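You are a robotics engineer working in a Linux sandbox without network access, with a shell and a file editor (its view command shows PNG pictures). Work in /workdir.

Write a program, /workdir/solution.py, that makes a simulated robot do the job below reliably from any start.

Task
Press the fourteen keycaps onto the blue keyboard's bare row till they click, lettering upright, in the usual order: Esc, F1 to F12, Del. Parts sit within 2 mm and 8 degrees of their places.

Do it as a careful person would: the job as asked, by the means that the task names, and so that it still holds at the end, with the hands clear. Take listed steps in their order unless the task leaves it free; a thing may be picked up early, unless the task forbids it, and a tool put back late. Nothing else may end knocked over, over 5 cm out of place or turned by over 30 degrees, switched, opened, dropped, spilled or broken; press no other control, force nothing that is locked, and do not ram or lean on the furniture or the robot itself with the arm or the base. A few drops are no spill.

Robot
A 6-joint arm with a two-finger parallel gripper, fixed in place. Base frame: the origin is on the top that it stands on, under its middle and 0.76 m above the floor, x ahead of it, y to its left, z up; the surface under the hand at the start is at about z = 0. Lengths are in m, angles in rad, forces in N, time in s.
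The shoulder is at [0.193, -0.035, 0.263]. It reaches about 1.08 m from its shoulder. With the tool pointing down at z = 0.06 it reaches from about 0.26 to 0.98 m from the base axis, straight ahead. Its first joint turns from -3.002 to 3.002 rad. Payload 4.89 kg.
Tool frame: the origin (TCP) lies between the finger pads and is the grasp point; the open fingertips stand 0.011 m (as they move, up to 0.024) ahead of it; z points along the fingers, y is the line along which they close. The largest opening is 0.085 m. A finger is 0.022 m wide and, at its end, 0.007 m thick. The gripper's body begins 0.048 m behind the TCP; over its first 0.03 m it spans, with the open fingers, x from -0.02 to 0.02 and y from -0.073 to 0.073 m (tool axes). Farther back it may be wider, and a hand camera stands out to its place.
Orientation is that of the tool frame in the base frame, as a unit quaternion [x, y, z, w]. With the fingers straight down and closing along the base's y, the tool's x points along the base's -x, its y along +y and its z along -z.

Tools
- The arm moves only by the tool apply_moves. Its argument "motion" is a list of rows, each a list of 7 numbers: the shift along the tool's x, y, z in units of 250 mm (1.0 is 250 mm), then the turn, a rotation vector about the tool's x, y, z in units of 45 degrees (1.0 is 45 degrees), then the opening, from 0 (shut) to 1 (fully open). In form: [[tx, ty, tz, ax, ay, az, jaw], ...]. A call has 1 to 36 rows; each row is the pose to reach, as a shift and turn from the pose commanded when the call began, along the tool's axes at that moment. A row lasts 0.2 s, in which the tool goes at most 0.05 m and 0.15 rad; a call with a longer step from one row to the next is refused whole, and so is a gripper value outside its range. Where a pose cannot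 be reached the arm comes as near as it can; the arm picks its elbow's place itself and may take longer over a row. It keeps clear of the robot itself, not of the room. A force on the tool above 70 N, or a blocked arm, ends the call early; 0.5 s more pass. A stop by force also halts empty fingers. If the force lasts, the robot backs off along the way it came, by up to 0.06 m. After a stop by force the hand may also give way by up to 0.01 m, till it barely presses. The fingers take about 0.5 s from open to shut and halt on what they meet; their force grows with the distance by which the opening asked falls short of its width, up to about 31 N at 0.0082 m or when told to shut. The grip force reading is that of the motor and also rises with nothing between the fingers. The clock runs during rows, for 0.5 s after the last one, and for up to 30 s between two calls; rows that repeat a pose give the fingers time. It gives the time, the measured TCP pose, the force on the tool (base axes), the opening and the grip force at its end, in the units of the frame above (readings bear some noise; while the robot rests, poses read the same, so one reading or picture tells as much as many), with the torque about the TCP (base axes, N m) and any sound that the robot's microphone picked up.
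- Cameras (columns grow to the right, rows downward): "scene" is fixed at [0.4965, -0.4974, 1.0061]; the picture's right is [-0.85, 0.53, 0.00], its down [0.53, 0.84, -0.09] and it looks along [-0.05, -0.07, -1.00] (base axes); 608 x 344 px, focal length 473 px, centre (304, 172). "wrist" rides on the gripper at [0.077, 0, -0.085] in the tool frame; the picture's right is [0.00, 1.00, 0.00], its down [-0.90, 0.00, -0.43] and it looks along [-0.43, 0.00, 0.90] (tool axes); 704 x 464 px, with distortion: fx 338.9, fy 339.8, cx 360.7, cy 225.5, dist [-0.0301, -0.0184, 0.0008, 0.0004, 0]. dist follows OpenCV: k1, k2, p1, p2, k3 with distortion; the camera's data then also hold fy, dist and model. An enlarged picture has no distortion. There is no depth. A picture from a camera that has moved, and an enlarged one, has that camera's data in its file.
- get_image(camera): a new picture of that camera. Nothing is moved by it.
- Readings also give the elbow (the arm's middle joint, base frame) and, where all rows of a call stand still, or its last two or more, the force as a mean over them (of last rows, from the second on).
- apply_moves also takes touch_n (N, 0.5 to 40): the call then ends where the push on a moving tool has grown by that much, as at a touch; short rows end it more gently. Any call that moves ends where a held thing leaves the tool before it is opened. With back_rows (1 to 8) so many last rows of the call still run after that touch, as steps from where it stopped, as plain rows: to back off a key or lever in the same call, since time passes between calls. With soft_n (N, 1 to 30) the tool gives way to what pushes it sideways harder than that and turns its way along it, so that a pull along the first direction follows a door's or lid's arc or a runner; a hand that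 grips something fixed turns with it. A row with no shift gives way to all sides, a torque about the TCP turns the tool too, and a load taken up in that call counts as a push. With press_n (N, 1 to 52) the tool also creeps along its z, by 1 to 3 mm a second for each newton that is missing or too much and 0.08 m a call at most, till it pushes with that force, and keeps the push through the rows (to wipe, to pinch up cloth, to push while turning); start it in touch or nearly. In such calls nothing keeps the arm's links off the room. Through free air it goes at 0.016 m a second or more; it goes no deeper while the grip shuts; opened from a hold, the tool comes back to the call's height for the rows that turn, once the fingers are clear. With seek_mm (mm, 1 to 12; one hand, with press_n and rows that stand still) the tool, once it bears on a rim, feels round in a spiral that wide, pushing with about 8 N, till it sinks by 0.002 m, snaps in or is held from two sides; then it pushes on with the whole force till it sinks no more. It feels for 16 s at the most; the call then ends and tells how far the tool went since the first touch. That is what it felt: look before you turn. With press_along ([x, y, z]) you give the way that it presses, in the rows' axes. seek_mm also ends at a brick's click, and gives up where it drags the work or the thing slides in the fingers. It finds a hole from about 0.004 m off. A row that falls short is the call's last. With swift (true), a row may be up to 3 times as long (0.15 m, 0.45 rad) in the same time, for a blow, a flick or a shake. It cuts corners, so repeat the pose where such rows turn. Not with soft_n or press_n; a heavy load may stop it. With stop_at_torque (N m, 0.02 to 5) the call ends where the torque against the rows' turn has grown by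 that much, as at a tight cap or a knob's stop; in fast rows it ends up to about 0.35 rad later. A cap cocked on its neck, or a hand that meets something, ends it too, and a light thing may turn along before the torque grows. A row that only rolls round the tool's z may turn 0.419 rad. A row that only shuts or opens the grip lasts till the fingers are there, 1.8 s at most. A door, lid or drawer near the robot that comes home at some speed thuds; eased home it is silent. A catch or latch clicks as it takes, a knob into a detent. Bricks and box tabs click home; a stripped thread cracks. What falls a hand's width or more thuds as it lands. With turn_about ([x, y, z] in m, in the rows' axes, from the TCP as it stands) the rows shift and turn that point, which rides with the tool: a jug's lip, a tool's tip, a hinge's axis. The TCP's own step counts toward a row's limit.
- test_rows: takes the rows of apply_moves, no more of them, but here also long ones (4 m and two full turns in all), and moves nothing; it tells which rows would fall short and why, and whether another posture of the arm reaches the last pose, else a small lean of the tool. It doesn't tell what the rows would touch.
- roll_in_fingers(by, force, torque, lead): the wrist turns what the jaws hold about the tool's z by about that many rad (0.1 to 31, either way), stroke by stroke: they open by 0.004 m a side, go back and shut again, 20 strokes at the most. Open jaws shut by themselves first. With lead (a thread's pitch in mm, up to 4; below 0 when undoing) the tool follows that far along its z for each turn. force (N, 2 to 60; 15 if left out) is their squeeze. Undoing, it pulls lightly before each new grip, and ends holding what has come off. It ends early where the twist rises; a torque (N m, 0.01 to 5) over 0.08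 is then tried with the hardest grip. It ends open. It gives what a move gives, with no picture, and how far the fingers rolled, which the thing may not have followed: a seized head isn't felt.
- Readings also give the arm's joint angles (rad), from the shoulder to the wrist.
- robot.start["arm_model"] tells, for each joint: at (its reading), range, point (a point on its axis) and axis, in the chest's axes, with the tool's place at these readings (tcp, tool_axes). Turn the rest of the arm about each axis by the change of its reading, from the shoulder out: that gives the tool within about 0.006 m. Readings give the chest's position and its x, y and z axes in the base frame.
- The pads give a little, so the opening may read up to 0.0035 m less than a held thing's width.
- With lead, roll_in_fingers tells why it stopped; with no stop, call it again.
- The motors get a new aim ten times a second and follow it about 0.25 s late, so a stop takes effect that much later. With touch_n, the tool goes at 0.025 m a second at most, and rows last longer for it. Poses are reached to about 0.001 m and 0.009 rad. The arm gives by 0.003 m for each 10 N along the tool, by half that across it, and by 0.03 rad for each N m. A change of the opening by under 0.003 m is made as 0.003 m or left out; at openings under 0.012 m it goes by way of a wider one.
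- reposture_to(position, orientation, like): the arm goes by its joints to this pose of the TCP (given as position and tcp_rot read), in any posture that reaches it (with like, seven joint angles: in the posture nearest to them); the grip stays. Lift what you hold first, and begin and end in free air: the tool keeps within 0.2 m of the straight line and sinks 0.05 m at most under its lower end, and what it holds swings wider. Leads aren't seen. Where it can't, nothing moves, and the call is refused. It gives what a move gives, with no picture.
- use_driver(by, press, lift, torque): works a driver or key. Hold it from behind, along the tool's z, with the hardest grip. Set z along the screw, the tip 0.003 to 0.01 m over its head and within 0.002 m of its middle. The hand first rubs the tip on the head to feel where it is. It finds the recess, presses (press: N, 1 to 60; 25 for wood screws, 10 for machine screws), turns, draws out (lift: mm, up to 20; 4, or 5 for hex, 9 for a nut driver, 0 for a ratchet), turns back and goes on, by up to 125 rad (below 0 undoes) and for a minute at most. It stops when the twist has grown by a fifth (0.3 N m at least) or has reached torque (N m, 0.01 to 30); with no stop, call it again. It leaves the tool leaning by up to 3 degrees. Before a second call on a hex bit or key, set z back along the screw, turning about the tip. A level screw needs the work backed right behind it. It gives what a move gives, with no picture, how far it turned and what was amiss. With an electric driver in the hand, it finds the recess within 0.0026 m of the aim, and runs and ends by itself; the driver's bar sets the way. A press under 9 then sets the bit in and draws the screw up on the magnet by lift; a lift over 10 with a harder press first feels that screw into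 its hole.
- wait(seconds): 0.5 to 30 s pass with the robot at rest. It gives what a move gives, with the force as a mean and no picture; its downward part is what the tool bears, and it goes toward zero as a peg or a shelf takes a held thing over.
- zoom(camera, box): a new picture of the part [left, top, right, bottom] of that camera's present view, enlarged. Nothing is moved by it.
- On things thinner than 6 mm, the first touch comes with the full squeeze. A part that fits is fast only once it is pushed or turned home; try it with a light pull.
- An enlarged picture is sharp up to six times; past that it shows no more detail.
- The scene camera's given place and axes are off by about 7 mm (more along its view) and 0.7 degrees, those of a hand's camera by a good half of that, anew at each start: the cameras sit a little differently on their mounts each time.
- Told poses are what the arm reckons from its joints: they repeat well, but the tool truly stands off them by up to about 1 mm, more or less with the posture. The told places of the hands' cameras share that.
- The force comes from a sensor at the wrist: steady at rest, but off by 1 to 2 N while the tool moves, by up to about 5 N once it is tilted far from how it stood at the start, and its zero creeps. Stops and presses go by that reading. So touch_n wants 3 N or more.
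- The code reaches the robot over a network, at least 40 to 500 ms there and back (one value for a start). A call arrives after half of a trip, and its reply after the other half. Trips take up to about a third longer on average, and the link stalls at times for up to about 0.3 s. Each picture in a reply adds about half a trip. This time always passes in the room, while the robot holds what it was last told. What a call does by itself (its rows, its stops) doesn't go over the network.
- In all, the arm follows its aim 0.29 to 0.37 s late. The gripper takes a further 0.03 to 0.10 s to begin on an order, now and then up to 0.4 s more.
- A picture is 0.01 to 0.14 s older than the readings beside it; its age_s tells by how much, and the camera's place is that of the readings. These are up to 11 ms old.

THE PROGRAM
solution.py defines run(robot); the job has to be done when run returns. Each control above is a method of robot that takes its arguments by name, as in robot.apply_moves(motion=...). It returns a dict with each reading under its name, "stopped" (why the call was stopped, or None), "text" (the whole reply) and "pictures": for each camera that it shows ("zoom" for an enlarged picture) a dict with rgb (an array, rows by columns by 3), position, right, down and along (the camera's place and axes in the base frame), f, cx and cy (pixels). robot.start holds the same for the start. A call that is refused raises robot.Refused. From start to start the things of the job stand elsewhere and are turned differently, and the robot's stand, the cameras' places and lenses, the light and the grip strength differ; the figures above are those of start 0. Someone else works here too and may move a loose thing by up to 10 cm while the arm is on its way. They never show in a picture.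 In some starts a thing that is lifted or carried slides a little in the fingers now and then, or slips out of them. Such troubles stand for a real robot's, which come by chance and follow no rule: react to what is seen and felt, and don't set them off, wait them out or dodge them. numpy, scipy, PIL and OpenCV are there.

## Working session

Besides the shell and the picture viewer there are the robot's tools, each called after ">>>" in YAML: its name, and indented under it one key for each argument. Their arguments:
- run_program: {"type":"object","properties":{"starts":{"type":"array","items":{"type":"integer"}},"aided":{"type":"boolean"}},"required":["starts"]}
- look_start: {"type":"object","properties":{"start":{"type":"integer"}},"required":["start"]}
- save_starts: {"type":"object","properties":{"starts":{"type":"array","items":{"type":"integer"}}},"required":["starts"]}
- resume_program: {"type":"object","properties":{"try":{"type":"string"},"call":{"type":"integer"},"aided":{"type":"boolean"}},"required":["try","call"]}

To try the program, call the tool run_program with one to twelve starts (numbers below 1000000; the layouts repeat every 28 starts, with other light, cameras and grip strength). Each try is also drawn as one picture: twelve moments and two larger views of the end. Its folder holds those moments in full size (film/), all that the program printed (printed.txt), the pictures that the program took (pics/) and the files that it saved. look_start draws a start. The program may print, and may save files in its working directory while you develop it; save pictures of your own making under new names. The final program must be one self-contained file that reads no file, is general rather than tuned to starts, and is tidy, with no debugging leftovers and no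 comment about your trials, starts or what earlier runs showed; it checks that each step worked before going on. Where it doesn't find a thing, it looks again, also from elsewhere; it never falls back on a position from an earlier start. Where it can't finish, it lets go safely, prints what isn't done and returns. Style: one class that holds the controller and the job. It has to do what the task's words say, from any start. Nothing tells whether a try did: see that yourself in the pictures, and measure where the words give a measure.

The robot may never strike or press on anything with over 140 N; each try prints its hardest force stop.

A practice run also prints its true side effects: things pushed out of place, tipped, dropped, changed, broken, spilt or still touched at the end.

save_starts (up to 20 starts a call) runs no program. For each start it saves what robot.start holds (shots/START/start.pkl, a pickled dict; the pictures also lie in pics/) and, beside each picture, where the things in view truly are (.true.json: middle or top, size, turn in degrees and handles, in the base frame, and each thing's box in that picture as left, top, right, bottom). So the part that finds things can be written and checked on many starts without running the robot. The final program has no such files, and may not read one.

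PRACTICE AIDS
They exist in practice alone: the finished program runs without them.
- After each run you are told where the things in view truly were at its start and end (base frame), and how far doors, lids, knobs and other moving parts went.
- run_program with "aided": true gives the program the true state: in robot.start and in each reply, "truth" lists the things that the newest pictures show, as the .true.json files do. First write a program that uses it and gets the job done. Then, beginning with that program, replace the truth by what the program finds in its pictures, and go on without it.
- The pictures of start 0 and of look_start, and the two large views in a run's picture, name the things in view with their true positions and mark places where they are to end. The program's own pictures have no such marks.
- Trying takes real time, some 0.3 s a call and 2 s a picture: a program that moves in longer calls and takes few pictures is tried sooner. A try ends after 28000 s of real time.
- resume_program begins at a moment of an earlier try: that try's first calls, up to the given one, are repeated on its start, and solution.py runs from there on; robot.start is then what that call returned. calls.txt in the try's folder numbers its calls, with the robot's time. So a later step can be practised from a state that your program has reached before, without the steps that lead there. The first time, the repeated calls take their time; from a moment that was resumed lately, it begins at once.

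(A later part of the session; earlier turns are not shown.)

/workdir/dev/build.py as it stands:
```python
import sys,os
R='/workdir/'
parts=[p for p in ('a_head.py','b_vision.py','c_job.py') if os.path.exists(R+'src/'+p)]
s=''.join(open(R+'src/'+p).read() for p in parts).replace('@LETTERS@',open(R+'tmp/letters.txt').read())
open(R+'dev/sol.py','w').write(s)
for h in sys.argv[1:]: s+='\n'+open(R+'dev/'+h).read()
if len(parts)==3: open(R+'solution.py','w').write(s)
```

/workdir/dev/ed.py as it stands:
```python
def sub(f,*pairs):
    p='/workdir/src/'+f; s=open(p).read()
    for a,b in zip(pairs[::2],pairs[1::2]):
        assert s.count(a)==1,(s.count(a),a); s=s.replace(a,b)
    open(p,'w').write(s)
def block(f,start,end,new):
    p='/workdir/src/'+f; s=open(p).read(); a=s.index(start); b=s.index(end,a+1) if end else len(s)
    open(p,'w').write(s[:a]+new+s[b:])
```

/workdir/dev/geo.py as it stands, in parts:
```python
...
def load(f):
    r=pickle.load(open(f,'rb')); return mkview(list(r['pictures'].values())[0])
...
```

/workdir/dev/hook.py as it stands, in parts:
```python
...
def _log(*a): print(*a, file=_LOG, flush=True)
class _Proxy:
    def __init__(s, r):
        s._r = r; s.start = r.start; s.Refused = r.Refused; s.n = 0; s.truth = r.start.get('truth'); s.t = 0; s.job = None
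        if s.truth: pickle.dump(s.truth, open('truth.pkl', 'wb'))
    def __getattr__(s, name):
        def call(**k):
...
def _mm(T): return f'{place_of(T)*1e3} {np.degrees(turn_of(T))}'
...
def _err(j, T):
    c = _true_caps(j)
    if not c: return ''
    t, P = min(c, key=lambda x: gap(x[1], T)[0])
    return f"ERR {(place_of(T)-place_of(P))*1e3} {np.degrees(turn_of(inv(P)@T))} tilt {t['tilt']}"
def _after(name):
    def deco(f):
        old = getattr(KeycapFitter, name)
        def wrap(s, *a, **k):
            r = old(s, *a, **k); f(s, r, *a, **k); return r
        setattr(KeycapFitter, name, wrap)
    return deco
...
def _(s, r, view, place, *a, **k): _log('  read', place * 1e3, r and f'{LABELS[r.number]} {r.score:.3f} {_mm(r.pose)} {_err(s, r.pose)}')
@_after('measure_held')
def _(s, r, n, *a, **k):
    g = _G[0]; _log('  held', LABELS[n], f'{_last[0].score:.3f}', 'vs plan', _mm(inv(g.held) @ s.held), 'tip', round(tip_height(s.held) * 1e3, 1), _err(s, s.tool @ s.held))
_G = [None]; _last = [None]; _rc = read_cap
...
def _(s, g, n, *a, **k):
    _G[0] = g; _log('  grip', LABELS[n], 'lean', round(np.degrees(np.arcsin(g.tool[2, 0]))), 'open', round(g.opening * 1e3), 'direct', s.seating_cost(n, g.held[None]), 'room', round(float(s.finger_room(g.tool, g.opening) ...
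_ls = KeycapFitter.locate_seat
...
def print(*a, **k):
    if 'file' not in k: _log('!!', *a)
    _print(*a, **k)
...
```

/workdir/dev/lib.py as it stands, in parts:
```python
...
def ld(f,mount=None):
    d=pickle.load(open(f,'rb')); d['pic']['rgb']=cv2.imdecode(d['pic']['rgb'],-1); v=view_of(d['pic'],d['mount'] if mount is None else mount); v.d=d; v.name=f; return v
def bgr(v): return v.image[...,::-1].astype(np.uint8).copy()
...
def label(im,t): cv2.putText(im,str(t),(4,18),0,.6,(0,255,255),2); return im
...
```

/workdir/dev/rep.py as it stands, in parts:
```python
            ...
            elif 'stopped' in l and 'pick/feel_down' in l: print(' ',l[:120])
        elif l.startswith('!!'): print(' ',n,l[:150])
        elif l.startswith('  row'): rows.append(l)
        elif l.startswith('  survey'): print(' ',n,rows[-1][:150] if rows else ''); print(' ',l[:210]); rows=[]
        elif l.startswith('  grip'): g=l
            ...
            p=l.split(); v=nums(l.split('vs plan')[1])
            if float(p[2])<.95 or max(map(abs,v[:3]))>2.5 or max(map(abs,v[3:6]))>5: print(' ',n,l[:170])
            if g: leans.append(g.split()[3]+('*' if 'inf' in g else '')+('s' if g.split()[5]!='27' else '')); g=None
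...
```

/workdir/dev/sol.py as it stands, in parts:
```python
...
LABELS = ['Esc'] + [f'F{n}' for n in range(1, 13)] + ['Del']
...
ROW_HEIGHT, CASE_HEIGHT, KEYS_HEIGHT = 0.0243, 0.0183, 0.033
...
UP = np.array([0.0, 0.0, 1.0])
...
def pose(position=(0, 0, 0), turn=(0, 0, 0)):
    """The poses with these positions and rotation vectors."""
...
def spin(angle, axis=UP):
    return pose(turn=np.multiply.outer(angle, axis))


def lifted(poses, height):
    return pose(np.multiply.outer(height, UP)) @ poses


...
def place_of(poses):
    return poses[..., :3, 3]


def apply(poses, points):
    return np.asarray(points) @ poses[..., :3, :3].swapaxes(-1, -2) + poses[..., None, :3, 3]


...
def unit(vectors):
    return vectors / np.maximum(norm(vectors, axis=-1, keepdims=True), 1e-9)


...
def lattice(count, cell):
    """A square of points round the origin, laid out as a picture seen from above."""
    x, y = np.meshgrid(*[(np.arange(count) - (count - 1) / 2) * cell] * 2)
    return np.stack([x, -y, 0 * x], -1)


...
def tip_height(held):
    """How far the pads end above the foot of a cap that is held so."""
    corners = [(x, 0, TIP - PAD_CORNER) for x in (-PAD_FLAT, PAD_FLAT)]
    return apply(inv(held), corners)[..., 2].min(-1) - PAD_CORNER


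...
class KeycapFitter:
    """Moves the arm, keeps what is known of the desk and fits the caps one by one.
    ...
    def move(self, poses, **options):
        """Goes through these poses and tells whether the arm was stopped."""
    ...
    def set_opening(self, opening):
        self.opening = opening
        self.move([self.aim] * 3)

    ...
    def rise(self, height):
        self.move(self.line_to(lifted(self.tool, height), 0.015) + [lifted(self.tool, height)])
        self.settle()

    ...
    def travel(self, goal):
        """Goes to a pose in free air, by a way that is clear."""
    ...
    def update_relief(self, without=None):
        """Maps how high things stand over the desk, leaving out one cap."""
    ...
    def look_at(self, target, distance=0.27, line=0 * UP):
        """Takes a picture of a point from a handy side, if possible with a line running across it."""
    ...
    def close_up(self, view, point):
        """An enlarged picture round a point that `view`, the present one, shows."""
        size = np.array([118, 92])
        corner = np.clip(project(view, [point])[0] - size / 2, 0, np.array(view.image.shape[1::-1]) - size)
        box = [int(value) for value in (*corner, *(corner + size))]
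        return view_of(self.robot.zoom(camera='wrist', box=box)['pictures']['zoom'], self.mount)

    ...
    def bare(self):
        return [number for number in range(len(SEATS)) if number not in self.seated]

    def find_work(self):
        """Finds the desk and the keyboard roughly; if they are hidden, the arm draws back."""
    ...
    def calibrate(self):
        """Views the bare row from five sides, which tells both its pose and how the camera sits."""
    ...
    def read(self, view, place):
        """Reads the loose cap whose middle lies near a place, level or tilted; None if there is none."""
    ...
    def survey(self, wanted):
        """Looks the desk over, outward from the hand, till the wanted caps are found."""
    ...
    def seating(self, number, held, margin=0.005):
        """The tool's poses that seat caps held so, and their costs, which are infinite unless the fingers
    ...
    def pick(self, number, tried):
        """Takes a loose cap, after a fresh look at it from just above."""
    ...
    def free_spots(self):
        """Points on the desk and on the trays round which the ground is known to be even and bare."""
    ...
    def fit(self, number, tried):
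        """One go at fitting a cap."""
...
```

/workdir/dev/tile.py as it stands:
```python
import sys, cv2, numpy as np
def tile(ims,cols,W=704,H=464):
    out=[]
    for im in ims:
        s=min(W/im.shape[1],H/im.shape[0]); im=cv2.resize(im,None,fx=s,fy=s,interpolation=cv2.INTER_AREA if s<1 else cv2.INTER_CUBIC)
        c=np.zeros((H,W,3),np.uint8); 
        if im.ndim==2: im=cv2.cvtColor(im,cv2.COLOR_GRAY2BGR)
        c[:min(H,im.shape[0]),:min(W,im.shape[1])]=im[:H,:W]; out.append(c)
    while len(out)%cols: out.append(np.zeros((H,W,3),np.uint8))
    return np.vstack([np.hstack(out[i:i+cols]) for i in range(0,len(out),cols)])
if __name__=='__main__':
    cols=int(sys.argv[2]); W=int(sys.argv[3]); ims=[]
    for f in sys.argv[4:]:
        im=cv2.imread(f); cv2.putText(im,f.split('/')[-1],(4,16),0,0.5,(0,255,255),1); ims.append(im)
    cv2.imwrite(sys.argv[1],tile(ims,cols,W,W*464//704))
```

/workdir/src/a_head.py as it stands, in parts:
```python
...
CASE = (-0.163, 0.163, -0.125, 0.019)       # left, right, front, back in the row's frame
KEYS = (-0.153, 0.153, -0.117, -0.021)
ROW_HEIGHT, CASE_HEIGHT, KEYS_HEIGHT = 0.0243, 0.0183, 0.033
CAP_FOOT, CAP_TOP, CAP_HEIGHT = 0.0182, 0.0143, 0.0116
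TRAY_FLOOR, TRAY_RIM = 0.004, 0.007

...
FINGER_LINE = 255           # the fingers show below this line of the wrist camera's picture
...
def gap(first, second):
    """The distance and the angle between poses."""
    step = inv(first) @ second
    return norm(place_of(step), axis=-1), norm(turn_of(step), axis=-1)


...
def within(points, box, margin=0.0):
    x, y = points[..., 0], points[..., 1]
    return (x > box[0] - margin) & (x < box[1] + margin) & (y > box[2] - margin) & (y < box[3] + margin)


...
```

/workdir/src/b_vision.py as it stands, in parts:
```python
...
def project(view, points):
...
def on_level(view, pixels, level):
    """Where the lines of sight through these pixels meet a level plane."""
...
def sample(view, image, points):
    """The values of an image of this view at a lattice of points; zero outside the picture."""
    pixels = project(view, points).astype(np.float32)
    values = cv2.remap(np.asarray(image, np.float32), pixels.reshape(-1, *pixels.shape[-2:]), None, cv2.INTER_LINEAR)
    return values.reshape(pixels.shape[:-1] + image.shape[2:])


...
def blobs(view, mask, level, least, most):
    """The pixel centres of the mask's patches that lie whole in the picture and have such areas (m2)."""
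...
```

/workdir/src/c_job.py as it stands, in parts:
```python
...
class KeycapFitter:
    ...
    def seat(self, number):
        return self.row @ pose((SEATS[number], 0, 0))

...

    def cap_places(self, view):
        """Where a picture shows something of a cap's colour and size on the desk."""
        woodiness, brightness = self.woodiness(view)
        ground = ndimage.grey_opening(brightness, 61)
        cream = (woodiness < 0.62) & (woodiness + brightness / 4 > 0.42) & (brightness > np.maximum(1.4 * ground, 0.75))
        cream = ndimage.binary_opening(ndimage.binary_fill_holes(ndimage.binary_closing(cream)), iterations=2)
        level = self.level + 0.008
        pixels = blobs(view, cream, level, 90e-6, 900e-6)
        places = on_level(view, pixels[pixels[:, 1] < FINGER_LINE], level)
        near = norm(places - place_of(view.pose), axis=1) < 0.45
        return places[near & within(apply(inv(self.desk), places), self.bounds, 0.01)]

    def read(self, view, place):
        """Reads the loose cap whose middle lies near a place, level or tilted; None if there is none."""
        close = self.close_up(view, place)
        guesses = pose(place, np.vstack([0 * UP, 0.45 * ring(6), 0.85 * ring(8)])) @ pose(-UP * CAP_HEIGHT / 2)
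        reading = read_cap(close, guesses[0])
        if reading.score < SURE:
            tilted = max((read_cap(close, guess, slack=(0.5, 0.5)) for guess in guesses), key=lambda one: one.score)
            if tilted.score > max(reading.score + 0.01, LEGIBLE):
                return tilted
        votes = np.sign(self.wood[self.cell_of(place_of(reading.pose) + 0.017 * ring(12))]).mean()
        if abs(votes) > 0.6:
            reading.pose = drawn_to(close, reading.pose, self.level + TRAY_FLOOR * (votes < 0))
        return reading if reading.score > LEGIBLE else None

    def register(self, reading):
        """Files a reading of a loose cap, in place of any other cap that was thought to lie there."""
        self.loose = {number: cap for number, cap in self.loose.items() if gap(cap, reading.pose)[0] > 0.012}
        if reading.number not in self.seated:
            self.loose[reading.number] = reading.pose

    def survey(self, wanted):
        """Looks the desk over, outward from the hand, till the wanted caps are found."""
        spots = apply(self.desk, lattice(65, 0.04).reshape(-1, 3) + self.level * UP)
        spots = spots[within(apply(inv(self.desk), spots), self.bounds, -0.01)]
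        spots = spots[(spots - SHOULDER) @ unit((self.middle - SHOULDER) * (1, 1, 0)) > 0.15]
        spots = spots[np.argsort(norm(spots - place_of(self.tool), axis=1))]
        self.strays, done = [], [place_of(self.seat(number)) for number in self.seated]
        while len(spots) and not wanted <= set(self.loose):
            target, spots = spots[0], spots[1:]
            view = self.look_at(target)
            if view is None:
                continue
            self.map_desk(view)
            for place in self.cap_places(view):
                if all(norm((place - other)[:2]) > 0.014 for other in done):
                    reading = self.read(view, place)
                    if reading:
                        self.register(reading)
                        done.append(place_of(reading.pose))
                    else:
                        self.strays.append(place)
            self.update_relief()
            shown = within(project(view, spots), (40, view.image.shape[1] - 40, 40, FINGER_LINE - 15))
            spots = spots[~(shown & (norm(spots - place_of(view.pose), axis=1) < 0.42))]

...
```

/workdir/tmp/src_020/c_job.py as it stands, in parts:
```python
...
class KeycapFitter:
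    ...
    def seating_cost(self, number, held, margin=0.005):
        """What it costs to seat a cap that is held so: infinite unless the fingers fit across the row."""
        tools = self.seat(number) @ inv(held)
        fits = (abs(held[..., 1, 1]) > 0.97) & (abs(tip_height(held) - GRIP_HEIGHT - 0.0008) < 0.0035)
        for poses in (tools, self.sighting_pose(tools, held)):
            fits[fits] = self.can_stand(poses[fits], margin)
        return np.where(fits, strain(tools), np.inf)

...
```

```bash
cd /workdir/dev; python3 - <<'E'
s=open('hook.py').read()
s=s.replace("""@_after('measure_held')
def _(s, r, n, *a, **k):
    g = _G[0]; _log('  held', LABELS[n], f'{_last[0].score:.3f}', 'vs plan', _mm(inv(g.held) @ s.held), 'tip', round(tip_height(s.held) * 1e3, 1), _err(s, s.tool @ s.held))""",
"""@_after('check_hold')
def _(s, r, *a, **k):
    g = _G[0]; _log('  held', LABELS[s.carried], f'{_last[0].score:.3f}', 'vs plan', _mm(inv(g.held) @ s.held), 'tip', round(tip_height(s.held) * 1e3, 1), _err(s, s.tool @ s.held), '' if s.hold_width else 'UNFIT')""")
s=s.replace("s.seating_cost(n, g.held[None])","s.seating(n, g.held[None])[1]")
open('hook.py','w').write(s)
s=open('rep.py').read()
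s=s.replace("if float(p[2])<.95 or","if 'UNFIT' in l or float(p[2])<.95 or").replace("elif l.startswith('!!'): print(' ',n,l[:150])","elif l.startswith('!!'):\n            if l!=last: print(' ',n,l[:150])\n            last=l")
open('rep.py','w').write(s)
E
cat > drop.py <<'E'
def _drop_run(s):
    s.find_work(); s.calibrate(); s.survey(set(s.bare()))
    rng = np.random.default_rng(1); spots = s.free_spots()
    for n in range(14):
        try:
            s.pick(n, [])
            if n % 2: spots = s.free_spots(); near = spots[np.argsort(norm(spots - s.middle, axis=1))[:60]]; p = near[rng.integers(len(near))] + UP * rng.uniform(0.05, 0.08)
            else: p = apply(s.row, [(rng.uniform(-.14, .14), rng.choice([0, -.03, -.08]), rng.uniform(0.03, 0.05))])[0]
            goal = s.aim.copy(); goal[:3, 3] += p - place_of(s.tool @ s.held)
            s.travel(lifted(goal, 0.0))
            s.opening = 0.03; d = rng.normal(size=3) * (1, 1, 0); d = unit(d) * 0.025
            s.move([pose(d * k) @ s.aim for k in (1, 2, 3)]); s.held = None
            s.rise(0.03)
        except RuntimeError as e:
            print(n, e); s.held = None; s.set_opening(0.03); s.rise(0.03)
    s.loose = {}; s.update_relief()
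    s.robot.get_image(camera='scene'); T = [t for t in s.robot.truth if t['name'] == 'keycap']
    s.look_at(s.middle, 0.4); T += [t for t in s.robot.truth if t['name'] == 'keycap' and t['centre'] not in [u['centre'] for u in T]]
    for t in T:
        print(t)
        if t['tilt'] > 3 or t['centre'][2] > s.level + 0.012:
            for dist in (0.27, 0.19):
                v = s.look_at(np.array(t['centre']), dist)
                if v is not None: s.close_up(v, np.array(t['centre']))
KeycapFitter.run = _drop_run
E
python3 build.py hook.py drop.py
```

```text
(no output)
```

>>> run_program:
  starts: [2,10]
  aided: true

```text
start 2: the program ran to its end; ended at 392 s after 221 calls; force stops 0; side effects: none; picture: runs/022_start2/film.png
truly, at the start (base frame, m): blue keyboard middle [0.652, 0.291, -0.003], turned 43.0 degrees; keycap middle [0.361, 0.423, -0.014], turned -100.0 degrees; keycap middle [0.64, 0.536, -0.01], turned -82.0 degrees; keycap middle [0.314, 0.406, -0.014], turned -71.0 degrees; keycap middle [0.595, 0.504, -0.01], turned 28.0 degrees; keycap middle [0.767, 0.47, -0.014], turned 140.0 degrees; keycap middle [0.43, 0.502, -0.014], turned -30.0 degrees; keycap middle [0.657, 0.696, -0.014], turned 164.0 degrees; keycap middle [0.502, 0.593, -0.014], turned 150.0 degrees; keycap middle [0.374, 0.31, -0.01], turned 43.0 degrees; keycap middle [0.382, 0.469, -0.014], turned 68.0 degrees; keycap middle [0.461, 0.567, -0.014], turned 79.0 degrees; keycap middle [0.475, 0.41, -0.01], turned -98.0 degrees; keycap middle [0.561, 0.44, -0.01], turned 63.0 degrees; keycap middle [0.41, 0.351, -0.01], turned 165.0 degrees; drying tray middle [0.429, 0.35, -0.016], turned -134.0 degrees
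truly, at the end (base frame, m): 
2 the fingers did not shut on it
7 a move was stopped
calls 221 time 391.2 cpu 15

start 10: the program ran to its end; ended at 435 s after 207 calls; force stops 0; side effects: none; picture: runs/022_start10/film.png
truly, at the start (base frame, m): blue keyboard middle [0.673, 0.288, -0.003], turned 78.0 degrees; keycap middle [0.429, 0.24, -0.014], turned -29.0 degrees; keycap middle [0.55, 0.706, -0.014], turned -102.0 degrees; keycap middle [0.549, 0.497, -0.01], turned 79.0 degrees; keycap middle [0.457, 0.452, -0.01], turned 145.0 degrees; keycap middle [0.444, 0.413, -0.01], turned 92.0 degrees; keycap middle [0.249, 0.373, -0.014], turned 67.0 degrees; keycap middle [0.376, 0.364, -0.01], turned -138.0 degrees; keycap middle [0.413, 0.608, -0.014], turned 67.0 degrees; keycap middle [0.523, 0.627, -0.014], turned 143.0 degrees; keycap middle [0.715, 0.622, -0.014], turned 78.0 degrees; keycap middle [0.647, 0.604, -0.01], turned 169.0 degrees; keycap middle [0.264, 0.426, -0.014], turned 132.0 degrees; keycap middle [0.485, 0.601, -0.014], turned 129.0 degrees; keycap middle [0.445, 0.558, -0.014], turned -3.0 degrees; drying tray middle [0.389, 0.4, -0.016], turned -135.0 degrees
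truly, at the end (base frame, m): 
calls 207 time 433.6 cpu 9
```

```bash
cd /workdir; for s in 2 10; do grep "!! {" runs/022_start$s/log.txt | cut -c22-160; done; grep -B12 -A3 'did not shut\|a move was' runs/022_start2/log.txt | grep -v 'zoom\|get_image' | cut -c1-200; cd dev; python3 - <<'E'
from lib import *
ims=[]
for s in (2,10):
    for f in sorted(glob.glob(f'/workdir/runs/022_start{s}/v*_zoom.pkl')):
        v=ld(f)
        if v.d['who'][-2:]==['_drop_run','close_up']: ims.append(label(cv2.resize(bgr(v),(220,172),interpolation=cv2.INTER_AREA),f'{s}:'+f[-13:-9]))
while len(ims)%8: ims.append(ims[0]*0)
cv2.imwrite('o.png',np.vstack([np.hstack(ims[i:i+8]) for i in range(0,len(ims),8)]))
E
```

```text
#85 t146 _run_code/_drop_run/travel 18 [699.7  50.5  84.8] F [0.4, 1.1, 0.1] w 0.0164 24.5  
#86 t148 _run_module_as_main/_run_code/_drop_run 3 [763.   90.6  84.5] F [0.9, 0.9, 0.1] w 0.0304 0.0  
#87 t149 _run_code/_drop_run/rise 3 [763.3  90.4 114.9] F [0.6, 1.0, -0.2] w 0.0304 0.0  
  grip F2 lean 10 open 27 direct [0.] room 3.9 q [ 0.81  0.59  2.15  2.66  1.72 -1.08]
#88 t154 _drop_run/pick/travel 20 [314.1 407.6  60.4] F [1.5, 1.5, 0.1] w 0.0272 0.1  
  read [314.   405.87 -14.62] F2 0.999 [313.94 406.12 -20.34] [  0.     0.   -71.66] ERR [-0.06  0.12 -0.34] [-0.    0.   -0.66] tilt 0
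  grip F2 lean 10 open 27 direct [0.] room 4.0 q [ 0.81  0.59  2.15  2.66  1.72 -1.07]
#91 t159 _drop_run/pick/feel_down 9 [313.9 406.9  10. ] F [1.2, 0.5, 0.5] w 0.0272 0.0  
  touch pick False False [ 0.24 -0.04  1.03] lean 10
#92 t161 _drop_run/pick/set_opening 3 [313.8 406.9  10. ] F [0.89, 0.7, 0.33] w 0.0 18.6  
!! 2 the fingers did not shut on it
#93 t162 _run_code/_drop_run/set_opening 3 [313.8 406.9   9.9] F [0.91, 0.69, 0.34] w 0.03 0.1  
#94 t164 _run_code/_drop_run/rise 4 [313.8 406.8  40.5] F [0.7, 1.2, -0.6] w 0.03 0.1  
  grip F3 lean 10 open 27 direct [0.] room 0.1 q [0.57 0.98 1.23 2.03 1.56 0.08]
--
  read [502.12 594.09 -14.62] F7 0.999 [502.44 593.29 -20.32] [  0.    -0.   149.39] 
  grip F7 lean 10 open 27 direct [0.] room 4.0 q [ 0.81  0.94  1.4   2.38  1.74 -1.81]
#143 t255 _drop_run/pick/feel_down 9 [501.7 593.5   9.5] F [0.3, 0.9, -0.1] w 0.0265 0.1  
  touch pick False False [ 0.   -0.23  0.51] lean 10
#144 t257 _drop_run/pick/set_opening 3 [501.8 593.5   9.6] F [0.37, 1.05, -0.01] w 0.0164 24.7  
#145 t259 _drop_run/pick/rise 5 [501.3 593.1  60.2] F [1.0, 1.4, 0.0] w 0.0164 24.9  
  held F7 0.996 vs plan [-0.28  0.11 -0.18] [-0.06  0.2   0.58] tip 4.2  
#148 t264 _run_code/_drop_run/travel 18 [824.9 226.5  78. ] F [-0.2, 1.2, 0.2] w 0.0 20.8  stopped in row 18: the held thing left the tool; the commanded pose is now the measured one
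!! 7 a move was stopped
#149 t266 _run_code/_drop_run/set_opening 3 [824.8 226.7  78. ] F [-0.22, 1.43, 0.21] w 0.03 0.2  
#150 t267 _run_code/_drop_run/rise 4 [824.6 226.6 108.2] F [0.6, 1.0, 0.3] w 0.03 0.0  
  grip F8 lean 20 open 27 direct [0.] room 0.6 q [ 0.52  0.57  2.08  2.31  1.65 -0.22]Traceback (most recent call last):
  File "<stdin>", line 8, in <module>
    return _nx.concatenate(arrs, 0, dtype=dtype, casting=casting)
           ~~~~~~~~~~~~~~~^^^^^^^^^^^^^^^^^^^^^^^^^^^^^^^^^^^^^^^
ValueError: need at least one array to concatenate
```

View /workdir/dev/o.png

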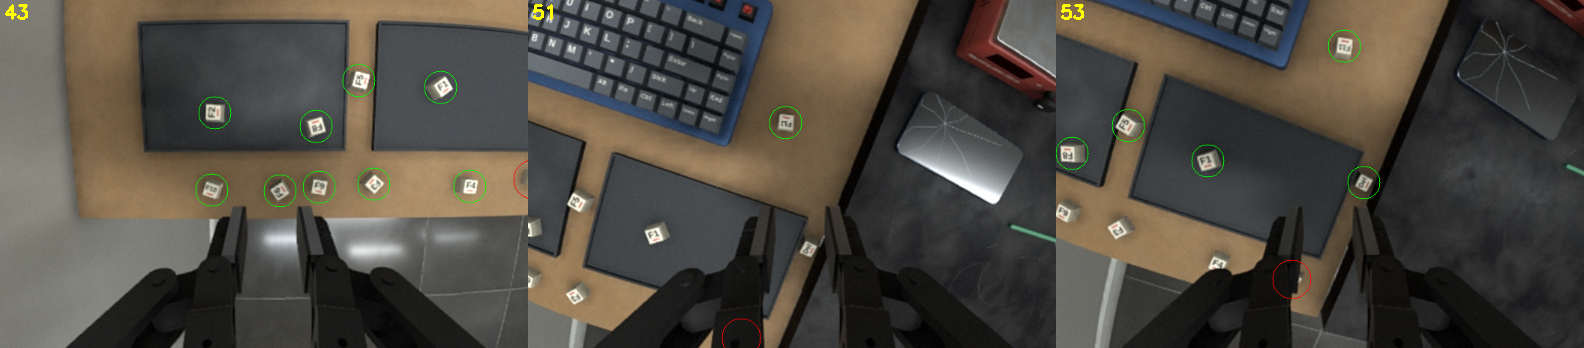

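```bash
cd /workdir/dev; python3 - <<'E'
from lib import *
ims=[]
for s in (2,10):
    fs=sorted(glob.glob(f'/workdir/runs/022_start{s}/v*_get_.pkl'))
    print([(f[-13:-9],len(pickle.load(open(f,'rb'))['truth'] or [])) for f in fs])
    for f in fs[-2:]:
        v=ld(f); ims.append(cv2.resize(bgr(v),(704,464 )))
        print([(t['name'],t['centre'],t['tilt']) for t in v.d['truth']][:20])
cv2.imwrite('o.png',np.vstack([np.hstack(ims[i:i+2]) for i in range(0,len(ims),2)]))
E
```

```text
[('0001', 16), ('0003', 16), ('0006', 16), ('0008', 16), ('0011', 16), ('0013', 16), ('0015', 16), ('0017', 16), ('0019', 16), ('0028', 16), ('0033', 16), ('0036', 16), ('0039', 16), ('0043', 16), ('0045', 16), ('0047', 16), ('0051', 16), ('0053', 16), ('0055', 16), ('0057', 16), ('0059', 16), ('0062', 16), ('0064', 16), ('0067', 16), ('0072', 16), ('0078', 16), ('0083', 16), ('0089', 16), ('0096', 16), ('0101', 16), ('0108', 0), ('0113', 0), ('0119', 0), ('0124', 0), ('0130', 0), ('0135', 0), ('0141', 0), ('0146', 0), ('0153', 16), ('0158', 16), ('0164', 16), ('0169', 16), ('0176', 0), ('0181', 0), ('0187', 0), ('0192', 0), ('0198', 0), ('0203', 0), ('0209', 0), ('0214', 0), ('0219', 0), ('0221', 0)]
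[]
[]
[('0001', 16), ('0004', 16), ('0007', 16), ('0009', 16), ('0012', 16), ('0014', 16), ('0017', 16), ('0019', 16), ('0023', 16), ('0028', 16), ('0030', 16), ('0036', 16), ('0038', 16), ('0040', 16), ('0044', 16), ('0049', 16), ('0054', 16), ('0060', 16), ('0065', 16), ('0071', 16), ('0076', 16), ('0082', 16), ('0087', 16), ('0093', 16), ('0098', 16), ('0104', 16), ('0109', 16), ('0116', 0), ('0121', 0), ('0127', 0), ('0132', 0), ('0138', 0), ('0143', 0), ('0151', 0), ('0156', 0), ('0162', 0), ('0167', 0), ('0173', 0), ('0178', 0), ('0184', 0), ('0189', 0), ('0195', 0), ('0200', 0), ('0205', 0), ('0207', 0)]
[]
[]
```

View /workdir/dev/o.png

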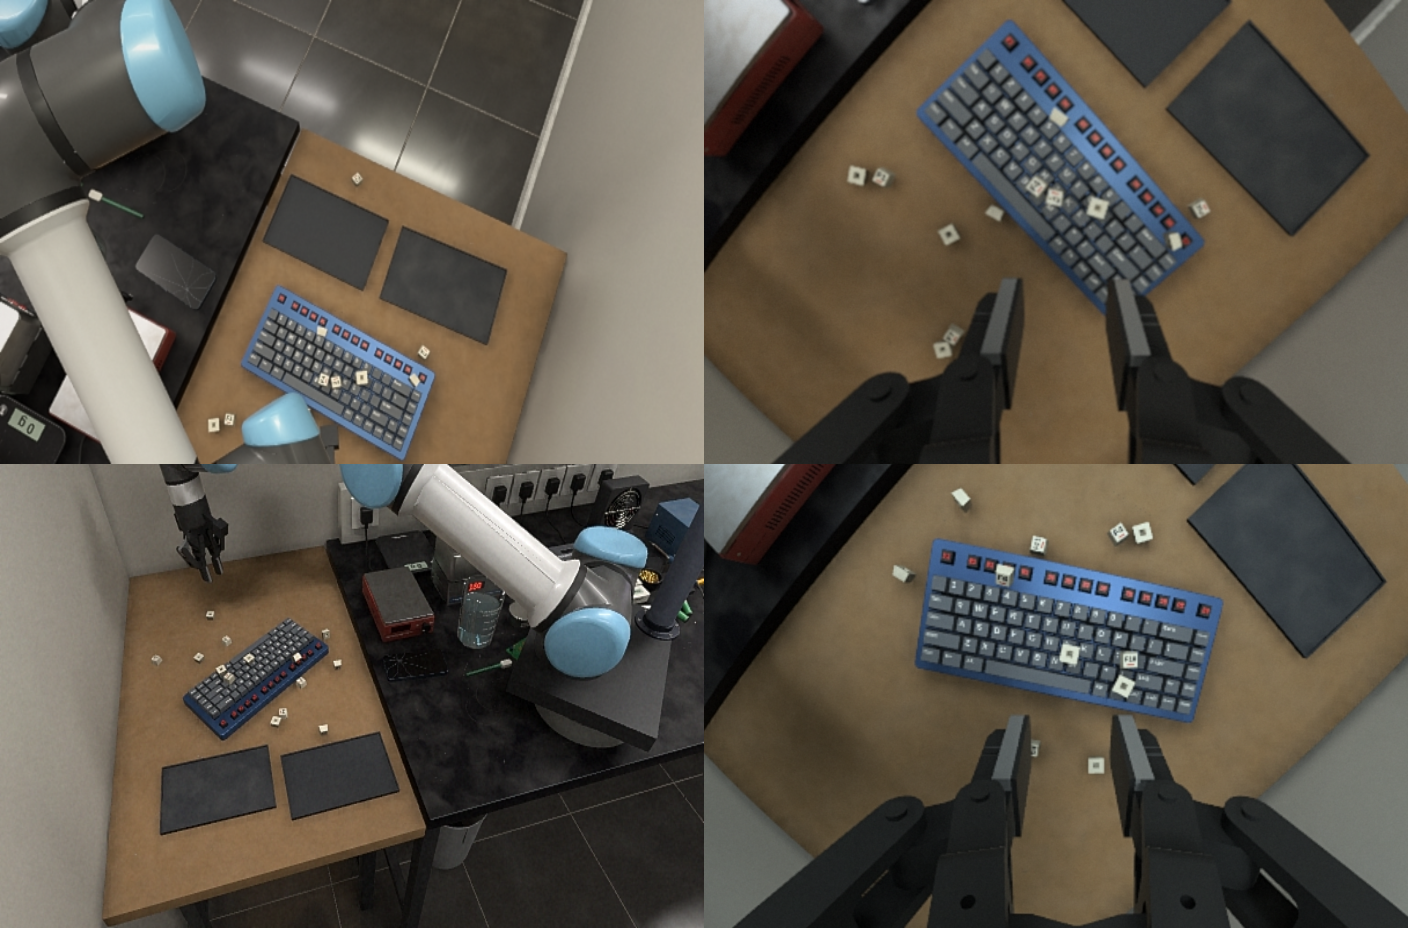

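```bash
cd /workdir/dev; python3 - <<'E'
from ed import *
sub('a_head.py',"TRAY_FLOOR, TRAY_RIM","""CORNERS = np.array([(x * side / 2, y * side / 2, z) for side, z in ((CAP_FOOT, 0), (CAP_TOP, CAP_HEIGHT))
                    for x, y in ((1, 1), (-1, 1), (-1, -1), (1, -1))])
TRAY_FLOOR, TRAY_RIM""")
block('c_job.py',"    def cap_places","    def read(",'''    def cap_places(self, view, known):
        """Where a picture shows something of a cap's colour and size, other than the known caps."""
        woodiness, brightness = self.woodiness(view)
        ground = ndimage.grey_opening(brightness, 61)
        cream = (woodiness < 0.62) & (woodiness + brightness / 4 > 0.42) & (brightness > np.maximum(1.4 * ground, 0.75))
        cream = ndimage.binary_fill_holes(ndimage.binary_closing(cream)).astype(np.uint8)
        for cap in known:
            cv2.fillConvexPoly(cream, cv2.convexHull(project(view, apply(cap, 1.15 * CORNERS)).astype(np.int32)), 0)
        pixels = blobs(view, ndimage.binary_opening(cream, iterations=2), self.level + 0.008, 90e-6, 1100e-6)
        pixels = pixels[pixels[:, 1] < FINGER_LINE]
        places = on_level(view, pixels, self.level + 0.008)
        for box, height in ((CASE, CASE_HEIGHT + 0.011), (KEYS, KEYS_HEIGHT + 0.007)):
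            raised = on_level(view, pixels, self.level + height)
            places = np.where(within(apply(inv(self.row), raised), box)[:, None], raised, places)
        near = norm(places - place_of(view.pose), axis=1) < 0.45
        return places[near & within(apply(inv(self.desk), places), self.bounds, 0.01)]

''')
sub('c_job.py',"self.strays, done = [], [place_of(self.seat(number)) for number in self.seated]","self.strays, known = [], [self.seat(number) for number in self.seated]",
"""            for place in self.cap_places(view):
                if all(norm((place - other)[:2]) > 0.014 for other in done):
                    reading = self.read(view, place)
                    if reading:
                        self.register(reading)
                        done.append(place_of(reading.pose))
                    else:
                        self.strays.append(place)
""","""            places = list(self.cap_places(view, known))
            while places:
                place = places.pop()
                reading = self.read(view, place)
                if reading and all(gap(reading.pose, cap)[0] > 0.008 for cap in known):
                    self.register(reading)
                    known.append(reading.pose)
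                    places = list(self.cap_places(view, known))
                else:
                    self.strays.append(place)
""")
s=open('hook.py').read()
s=s.replace("s._r = r; s.start = r.start;","s._r = r; s.start = r.start\n        if 'position' not in s.start or not s.start.get('pictures') or 'wrist' not in s.start['pictures']: s.start = {**r.wait(seconds=0.5), 'pictures': r.get_image(camera='wrist')['pictures']}\n       ")
open('hook.py','w').write(s)
E
sed -i 's/                    places = list(self.cap_places(view, known))$/                    places = [one for one in self.cap_places(view, known) if all(norm(one - other) > 0.005 for other in self.strays)]/' ../src/c_job.py
cat > look.py <<'E'
def _look_run(s):
    s.find_work(); s.calibrate(); s.survey(set(s.bare()))
    done = []
    for p in s.strays:
        if any(norm(p - q) < 0.015 for q in done): continue
        done.append(p)
        for dist in (0.2, 0.16):
            v = s.look_at(p, dist)
            if v is not None:
                c = s.cap_places(v, [])
                q = c[norm(c - p, axis=1).argmin()] if len(c) and norm(c - p, axis=1).min() < 0.015 else p
                s.close_up(v, q); _log('  stray', s.robot.n, *q)
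KeycapFitter.run = _look_run
E
python3 build.py hook.py look.py; grep -n "s.Refused" hook.py; tail -3 ../runs/022_start2/calls.txt;  tail -3 ../runs/022_start10/calls.txt
```

```text
10:        s.Refused = r.Refused; s.n = 0; s.truth = r.start.get('truth'); s.t = 0; s.job = None
219 388.5 s get_image
220 391.2 s apply_moves
221 391.4 s get_image
205 430.2 s get_image
206 433.6 s apply_moves
207 434.1 s get_image
```

>>> resume_program:
  try: "022_start2"
  call: 221

```text
start 2: the program ran to its end; ended at 613 s after 145 calls; force stops 0; side effects: none; picture: runs/023_start2/film.png
truly, at the start (base frame, m): blue keyboard middle [0.652, 0.291, -0.003], turned 43.0 degrees; keycap middle [0.361, 0.423, -0.014], turned -100.0 degrees; keycap middle [0.64, 0.536, -0.01], turned -82.0 degrees; keycap middle [0.314, 0.406, -0.014], turned -71.0 degrees; keycap middle [0.595, 0.504, -0.01], turned 28.0 degrees; keycap middle [0.767, 0.47, -0.014], turned 140.0 degrees; keycap middle [0.43, 0.502, -0.014], turned -30.0 degrees; keycap middle [0.657, 0.696, -0.014], turned 164.0 degrees; keycap middle [0.502, 0.593, -0.014], turned 150.0 degrees; keycap middle [0.374, 0.31, -0.01], turned 43.0 degrees; keycap middle [0.382, 0.469, -0.014], turned 68.0 degrees; keycap middle [0.461, 0.567, -0.014], turned 79.0 degrees; keycap middle [0.475, 0.41, -0.01], turned -98.0 degrees; keycap middle [0.561, 0.44, -0.01], turned 63.0 degrees; keycap middle [0.41, 0.351, -0.01], turned 165.0 degrees; drying tray middle [0.429, 0.35, -0.016], turned -134.0 degrees
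truly, at the end (base frame, m): 
calls 145 time 612.2 cpu 44
```

>>> resume_program:
  try: "022_start10"
  call: 207

```text
start 10: the program ran to its end; ended at 720 s after 153 calls; force stops 0; side effects: none; picture: runs/024_start10/film.png
truly, at the start (base frame, m): blue keyboard middle [0.673, 0.288, -0.003], turned 78.0 degrees; keycap middle [0.429, 0.24, -0.014], turned -29.0 degrees; keycap middle [0.55, 0.706, -0.014], turned -102.0 degrees; keycap middle [0.549, 0.497, -0.01], turned 79.0 degrees; keycap middle [0.457, 0.452, -0.01], turned 145.0 degrees; keycap middle [0.444, 0.413, -0.01], turned 92.0 degrees; keycap middle [0.249, 0.373, -0.014], turned 67.0 degrees; keycap middle [0.376, 0.364, -0.01], turned -138.0 degrees; keycap middle [0.413, 0.608, -0.014], turned 67.0 degrees; keycap middle [0.523, 0.627, -0.014], turned 143.0 degrees; keycap middle [0.715, 0.622, -0.014], turned 78.0 degrees; keycap middle [0.647, 0.604, -0.01], turned 169.0 degrees; keycap middle [0.264, 0.426, -0.014], turned 132.0 degrees; keycap middle [0.485, 0.601, -0.014], turned 129.0 degrees; keycap middle [0.445, 0.558, -0.014], turned -3.0 degrees; drying tray middle [0.389, 0.4, -0.016], turned -135.0 degrees
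truly, at the end (base frame, m): 
calls 153 time 718.5 cpu 42
```

```bash
cd /workdir/dev; grep -h 'survey \[' ../runs/02[34]*/log.txt | cut -c1-80; cat > t21.py <<'E'
from lib import *
S=[]
for d in ('023_start2','024_start10'):
    for l in open(f'/workdir/runs/{d}/log.txt'):
        if l.startswith('  stray'):
            p=l.split(); v=ld(f'/workdir/runs/{d}/v{int(p[1]):04d}_zoom.pkl'); v.place=np.array(list(map(float,p[2:]))); S.append(v)
if __name__=='__main__':
    ims=[label(cv2.resize(bgr(v),(200,156),interpolation=cv2.INTER_AREA),i) for i,v in enumerate(S)]
    while len(ims)%8: ims.append(ims[0]*0)
    cv2.imwrite('o.png',np.vstack([np.hstack(ims[i:i+8]) for i in range(0,len(ims),8)]))
E
python3 t21.py
```

```text
  survey [0, 1, 2, 4, 7, 12] strays 27 tones [-0.07  0.55 95.4 ] bounds [-774.95
  survey [4, 6, 7, 9, 10, 11] strays 26 tones [ -0.17   0.43 103.64] bounds [-74
```

View /workdir/dev/o.png

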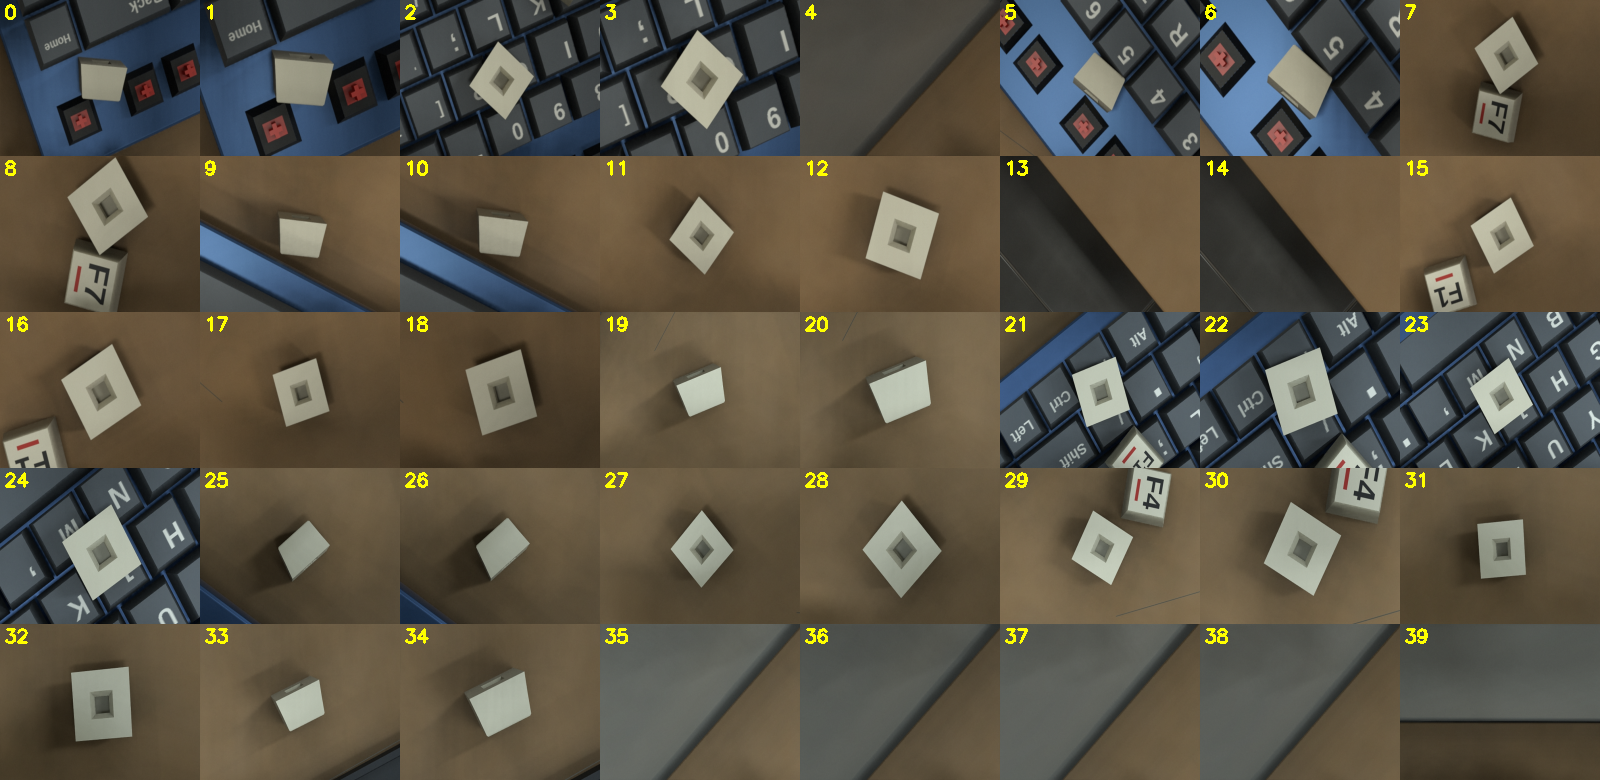

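```bash
cd /workdir/dev; cat >> ../src/b_vision.py <<'E'

def read_tumbled(view, place):
    """The best fit of the pale face that a cap near a place turns up when it lies on its top or its side."""
    grid, shape = lattice(96, 0.0005), lattice(50, 0.0005)
    pale = cv2.GaussianBlur(view.image.min(-1), (0, 0), 1.5) + 4
    pale = np.clip(pale / np.quantile(sample(view, pale, place + 0.35 * grid), 0.85), 0.55, 0.85)
    taper = np.arctan2((CAP_FOOT - CAP_TOP) / 2, CAP_HEIGHT)
    across, along = abs(shape[..., 1]), shape[..., 0]
    foot = np.maximum(across, abs(along))
    ways = [(np.pi, pose(turn=(0, np.pi, 0)), (foot < CAP_FOOT / 2) & (foot > 0.003), 18),
            (np.pi / 2 + taper, pose((-(CAP_FOOT + CAP_TOP) / 4, 0, CAP_HEIGHT / 2), (0, taper - np.pi / 2, 0)),
             (abs(along) < CAP_HEIGHT / 2) & (across < (CAP_FOOT + CAP_TOP) / 4 - along * np.tan(taper)), 72)]
    ray = place - place_of(view.pose)
    fits = []
    for (tilt, face, outline, turns), rise in itertools.product(ways, np.linspace(-0.008, 0.008, 5)):
        lying = spin(tilt, (0, 1, 0)) @ pose(-UP * CAP_HEIGHT / 2)
        for cap in pose(place + rise * ray / ray[2]) @ spin(np.arange(turns) * np.pi / 36) @ lying:
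            patch = sample(view, pale, apply(cap @ face, grid))
            patch[::2, ::2] += 0.01
            scores = cv2.matchTemplate(patch, outline.astype(np.float32), cv2.TM_CCOEFF_NORMED)
            _, score, _, (column, line) = cv2.minMaxLoc(scores)
            shift = pose(0.0005 * np.array([column - 23, 23 - line, 0]))
            fits.append(SimpleNamespace(number=None, pose=cap @ face @ shift @ inv(face), score=score))
    return max(fits, key=lambda fit: fit.score)

E
python3 build.py; cat > t22.py <<'E'
from t21 import *
ims=[]
def draw(v,r):
    im=bgr(v); P=project(v,apply(r.pose,CORNERS)).astype(np.int32)
    cv2.polylines(im,[P[:4]],True,(0,0,255),2); cv2.polylines(im,[P[4:]],True,(0,255,0),2); return im
if __name__=='__main__':
  for i,v in enumerate(S):
    t=time.time(); r=read_tumbled(v,v.place); lv=v.d['row'][2,3]-ROW_HEIGHT
    ims.append(label(cv2.resize(draw(v,r),(200,156),interpolation=cv2.INTER_AREA),f'{i} {r.score:.2f} z{(apply(r.pose,CORNERS)[:,2].min()-lv)*1e3:.0f}'))
  print(time.time()-t, v.image.shape)
  while len(ims)%8: ims.append(ims[0]*0)
  cv2.imwrite('o.png',np.vstack([np.hstack(ims[i:i+8]) for i in range(0,len(ims),8)]))
E
python3 t22.py
```

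```text
0.43491172790527344 (461, 704, 3)
```

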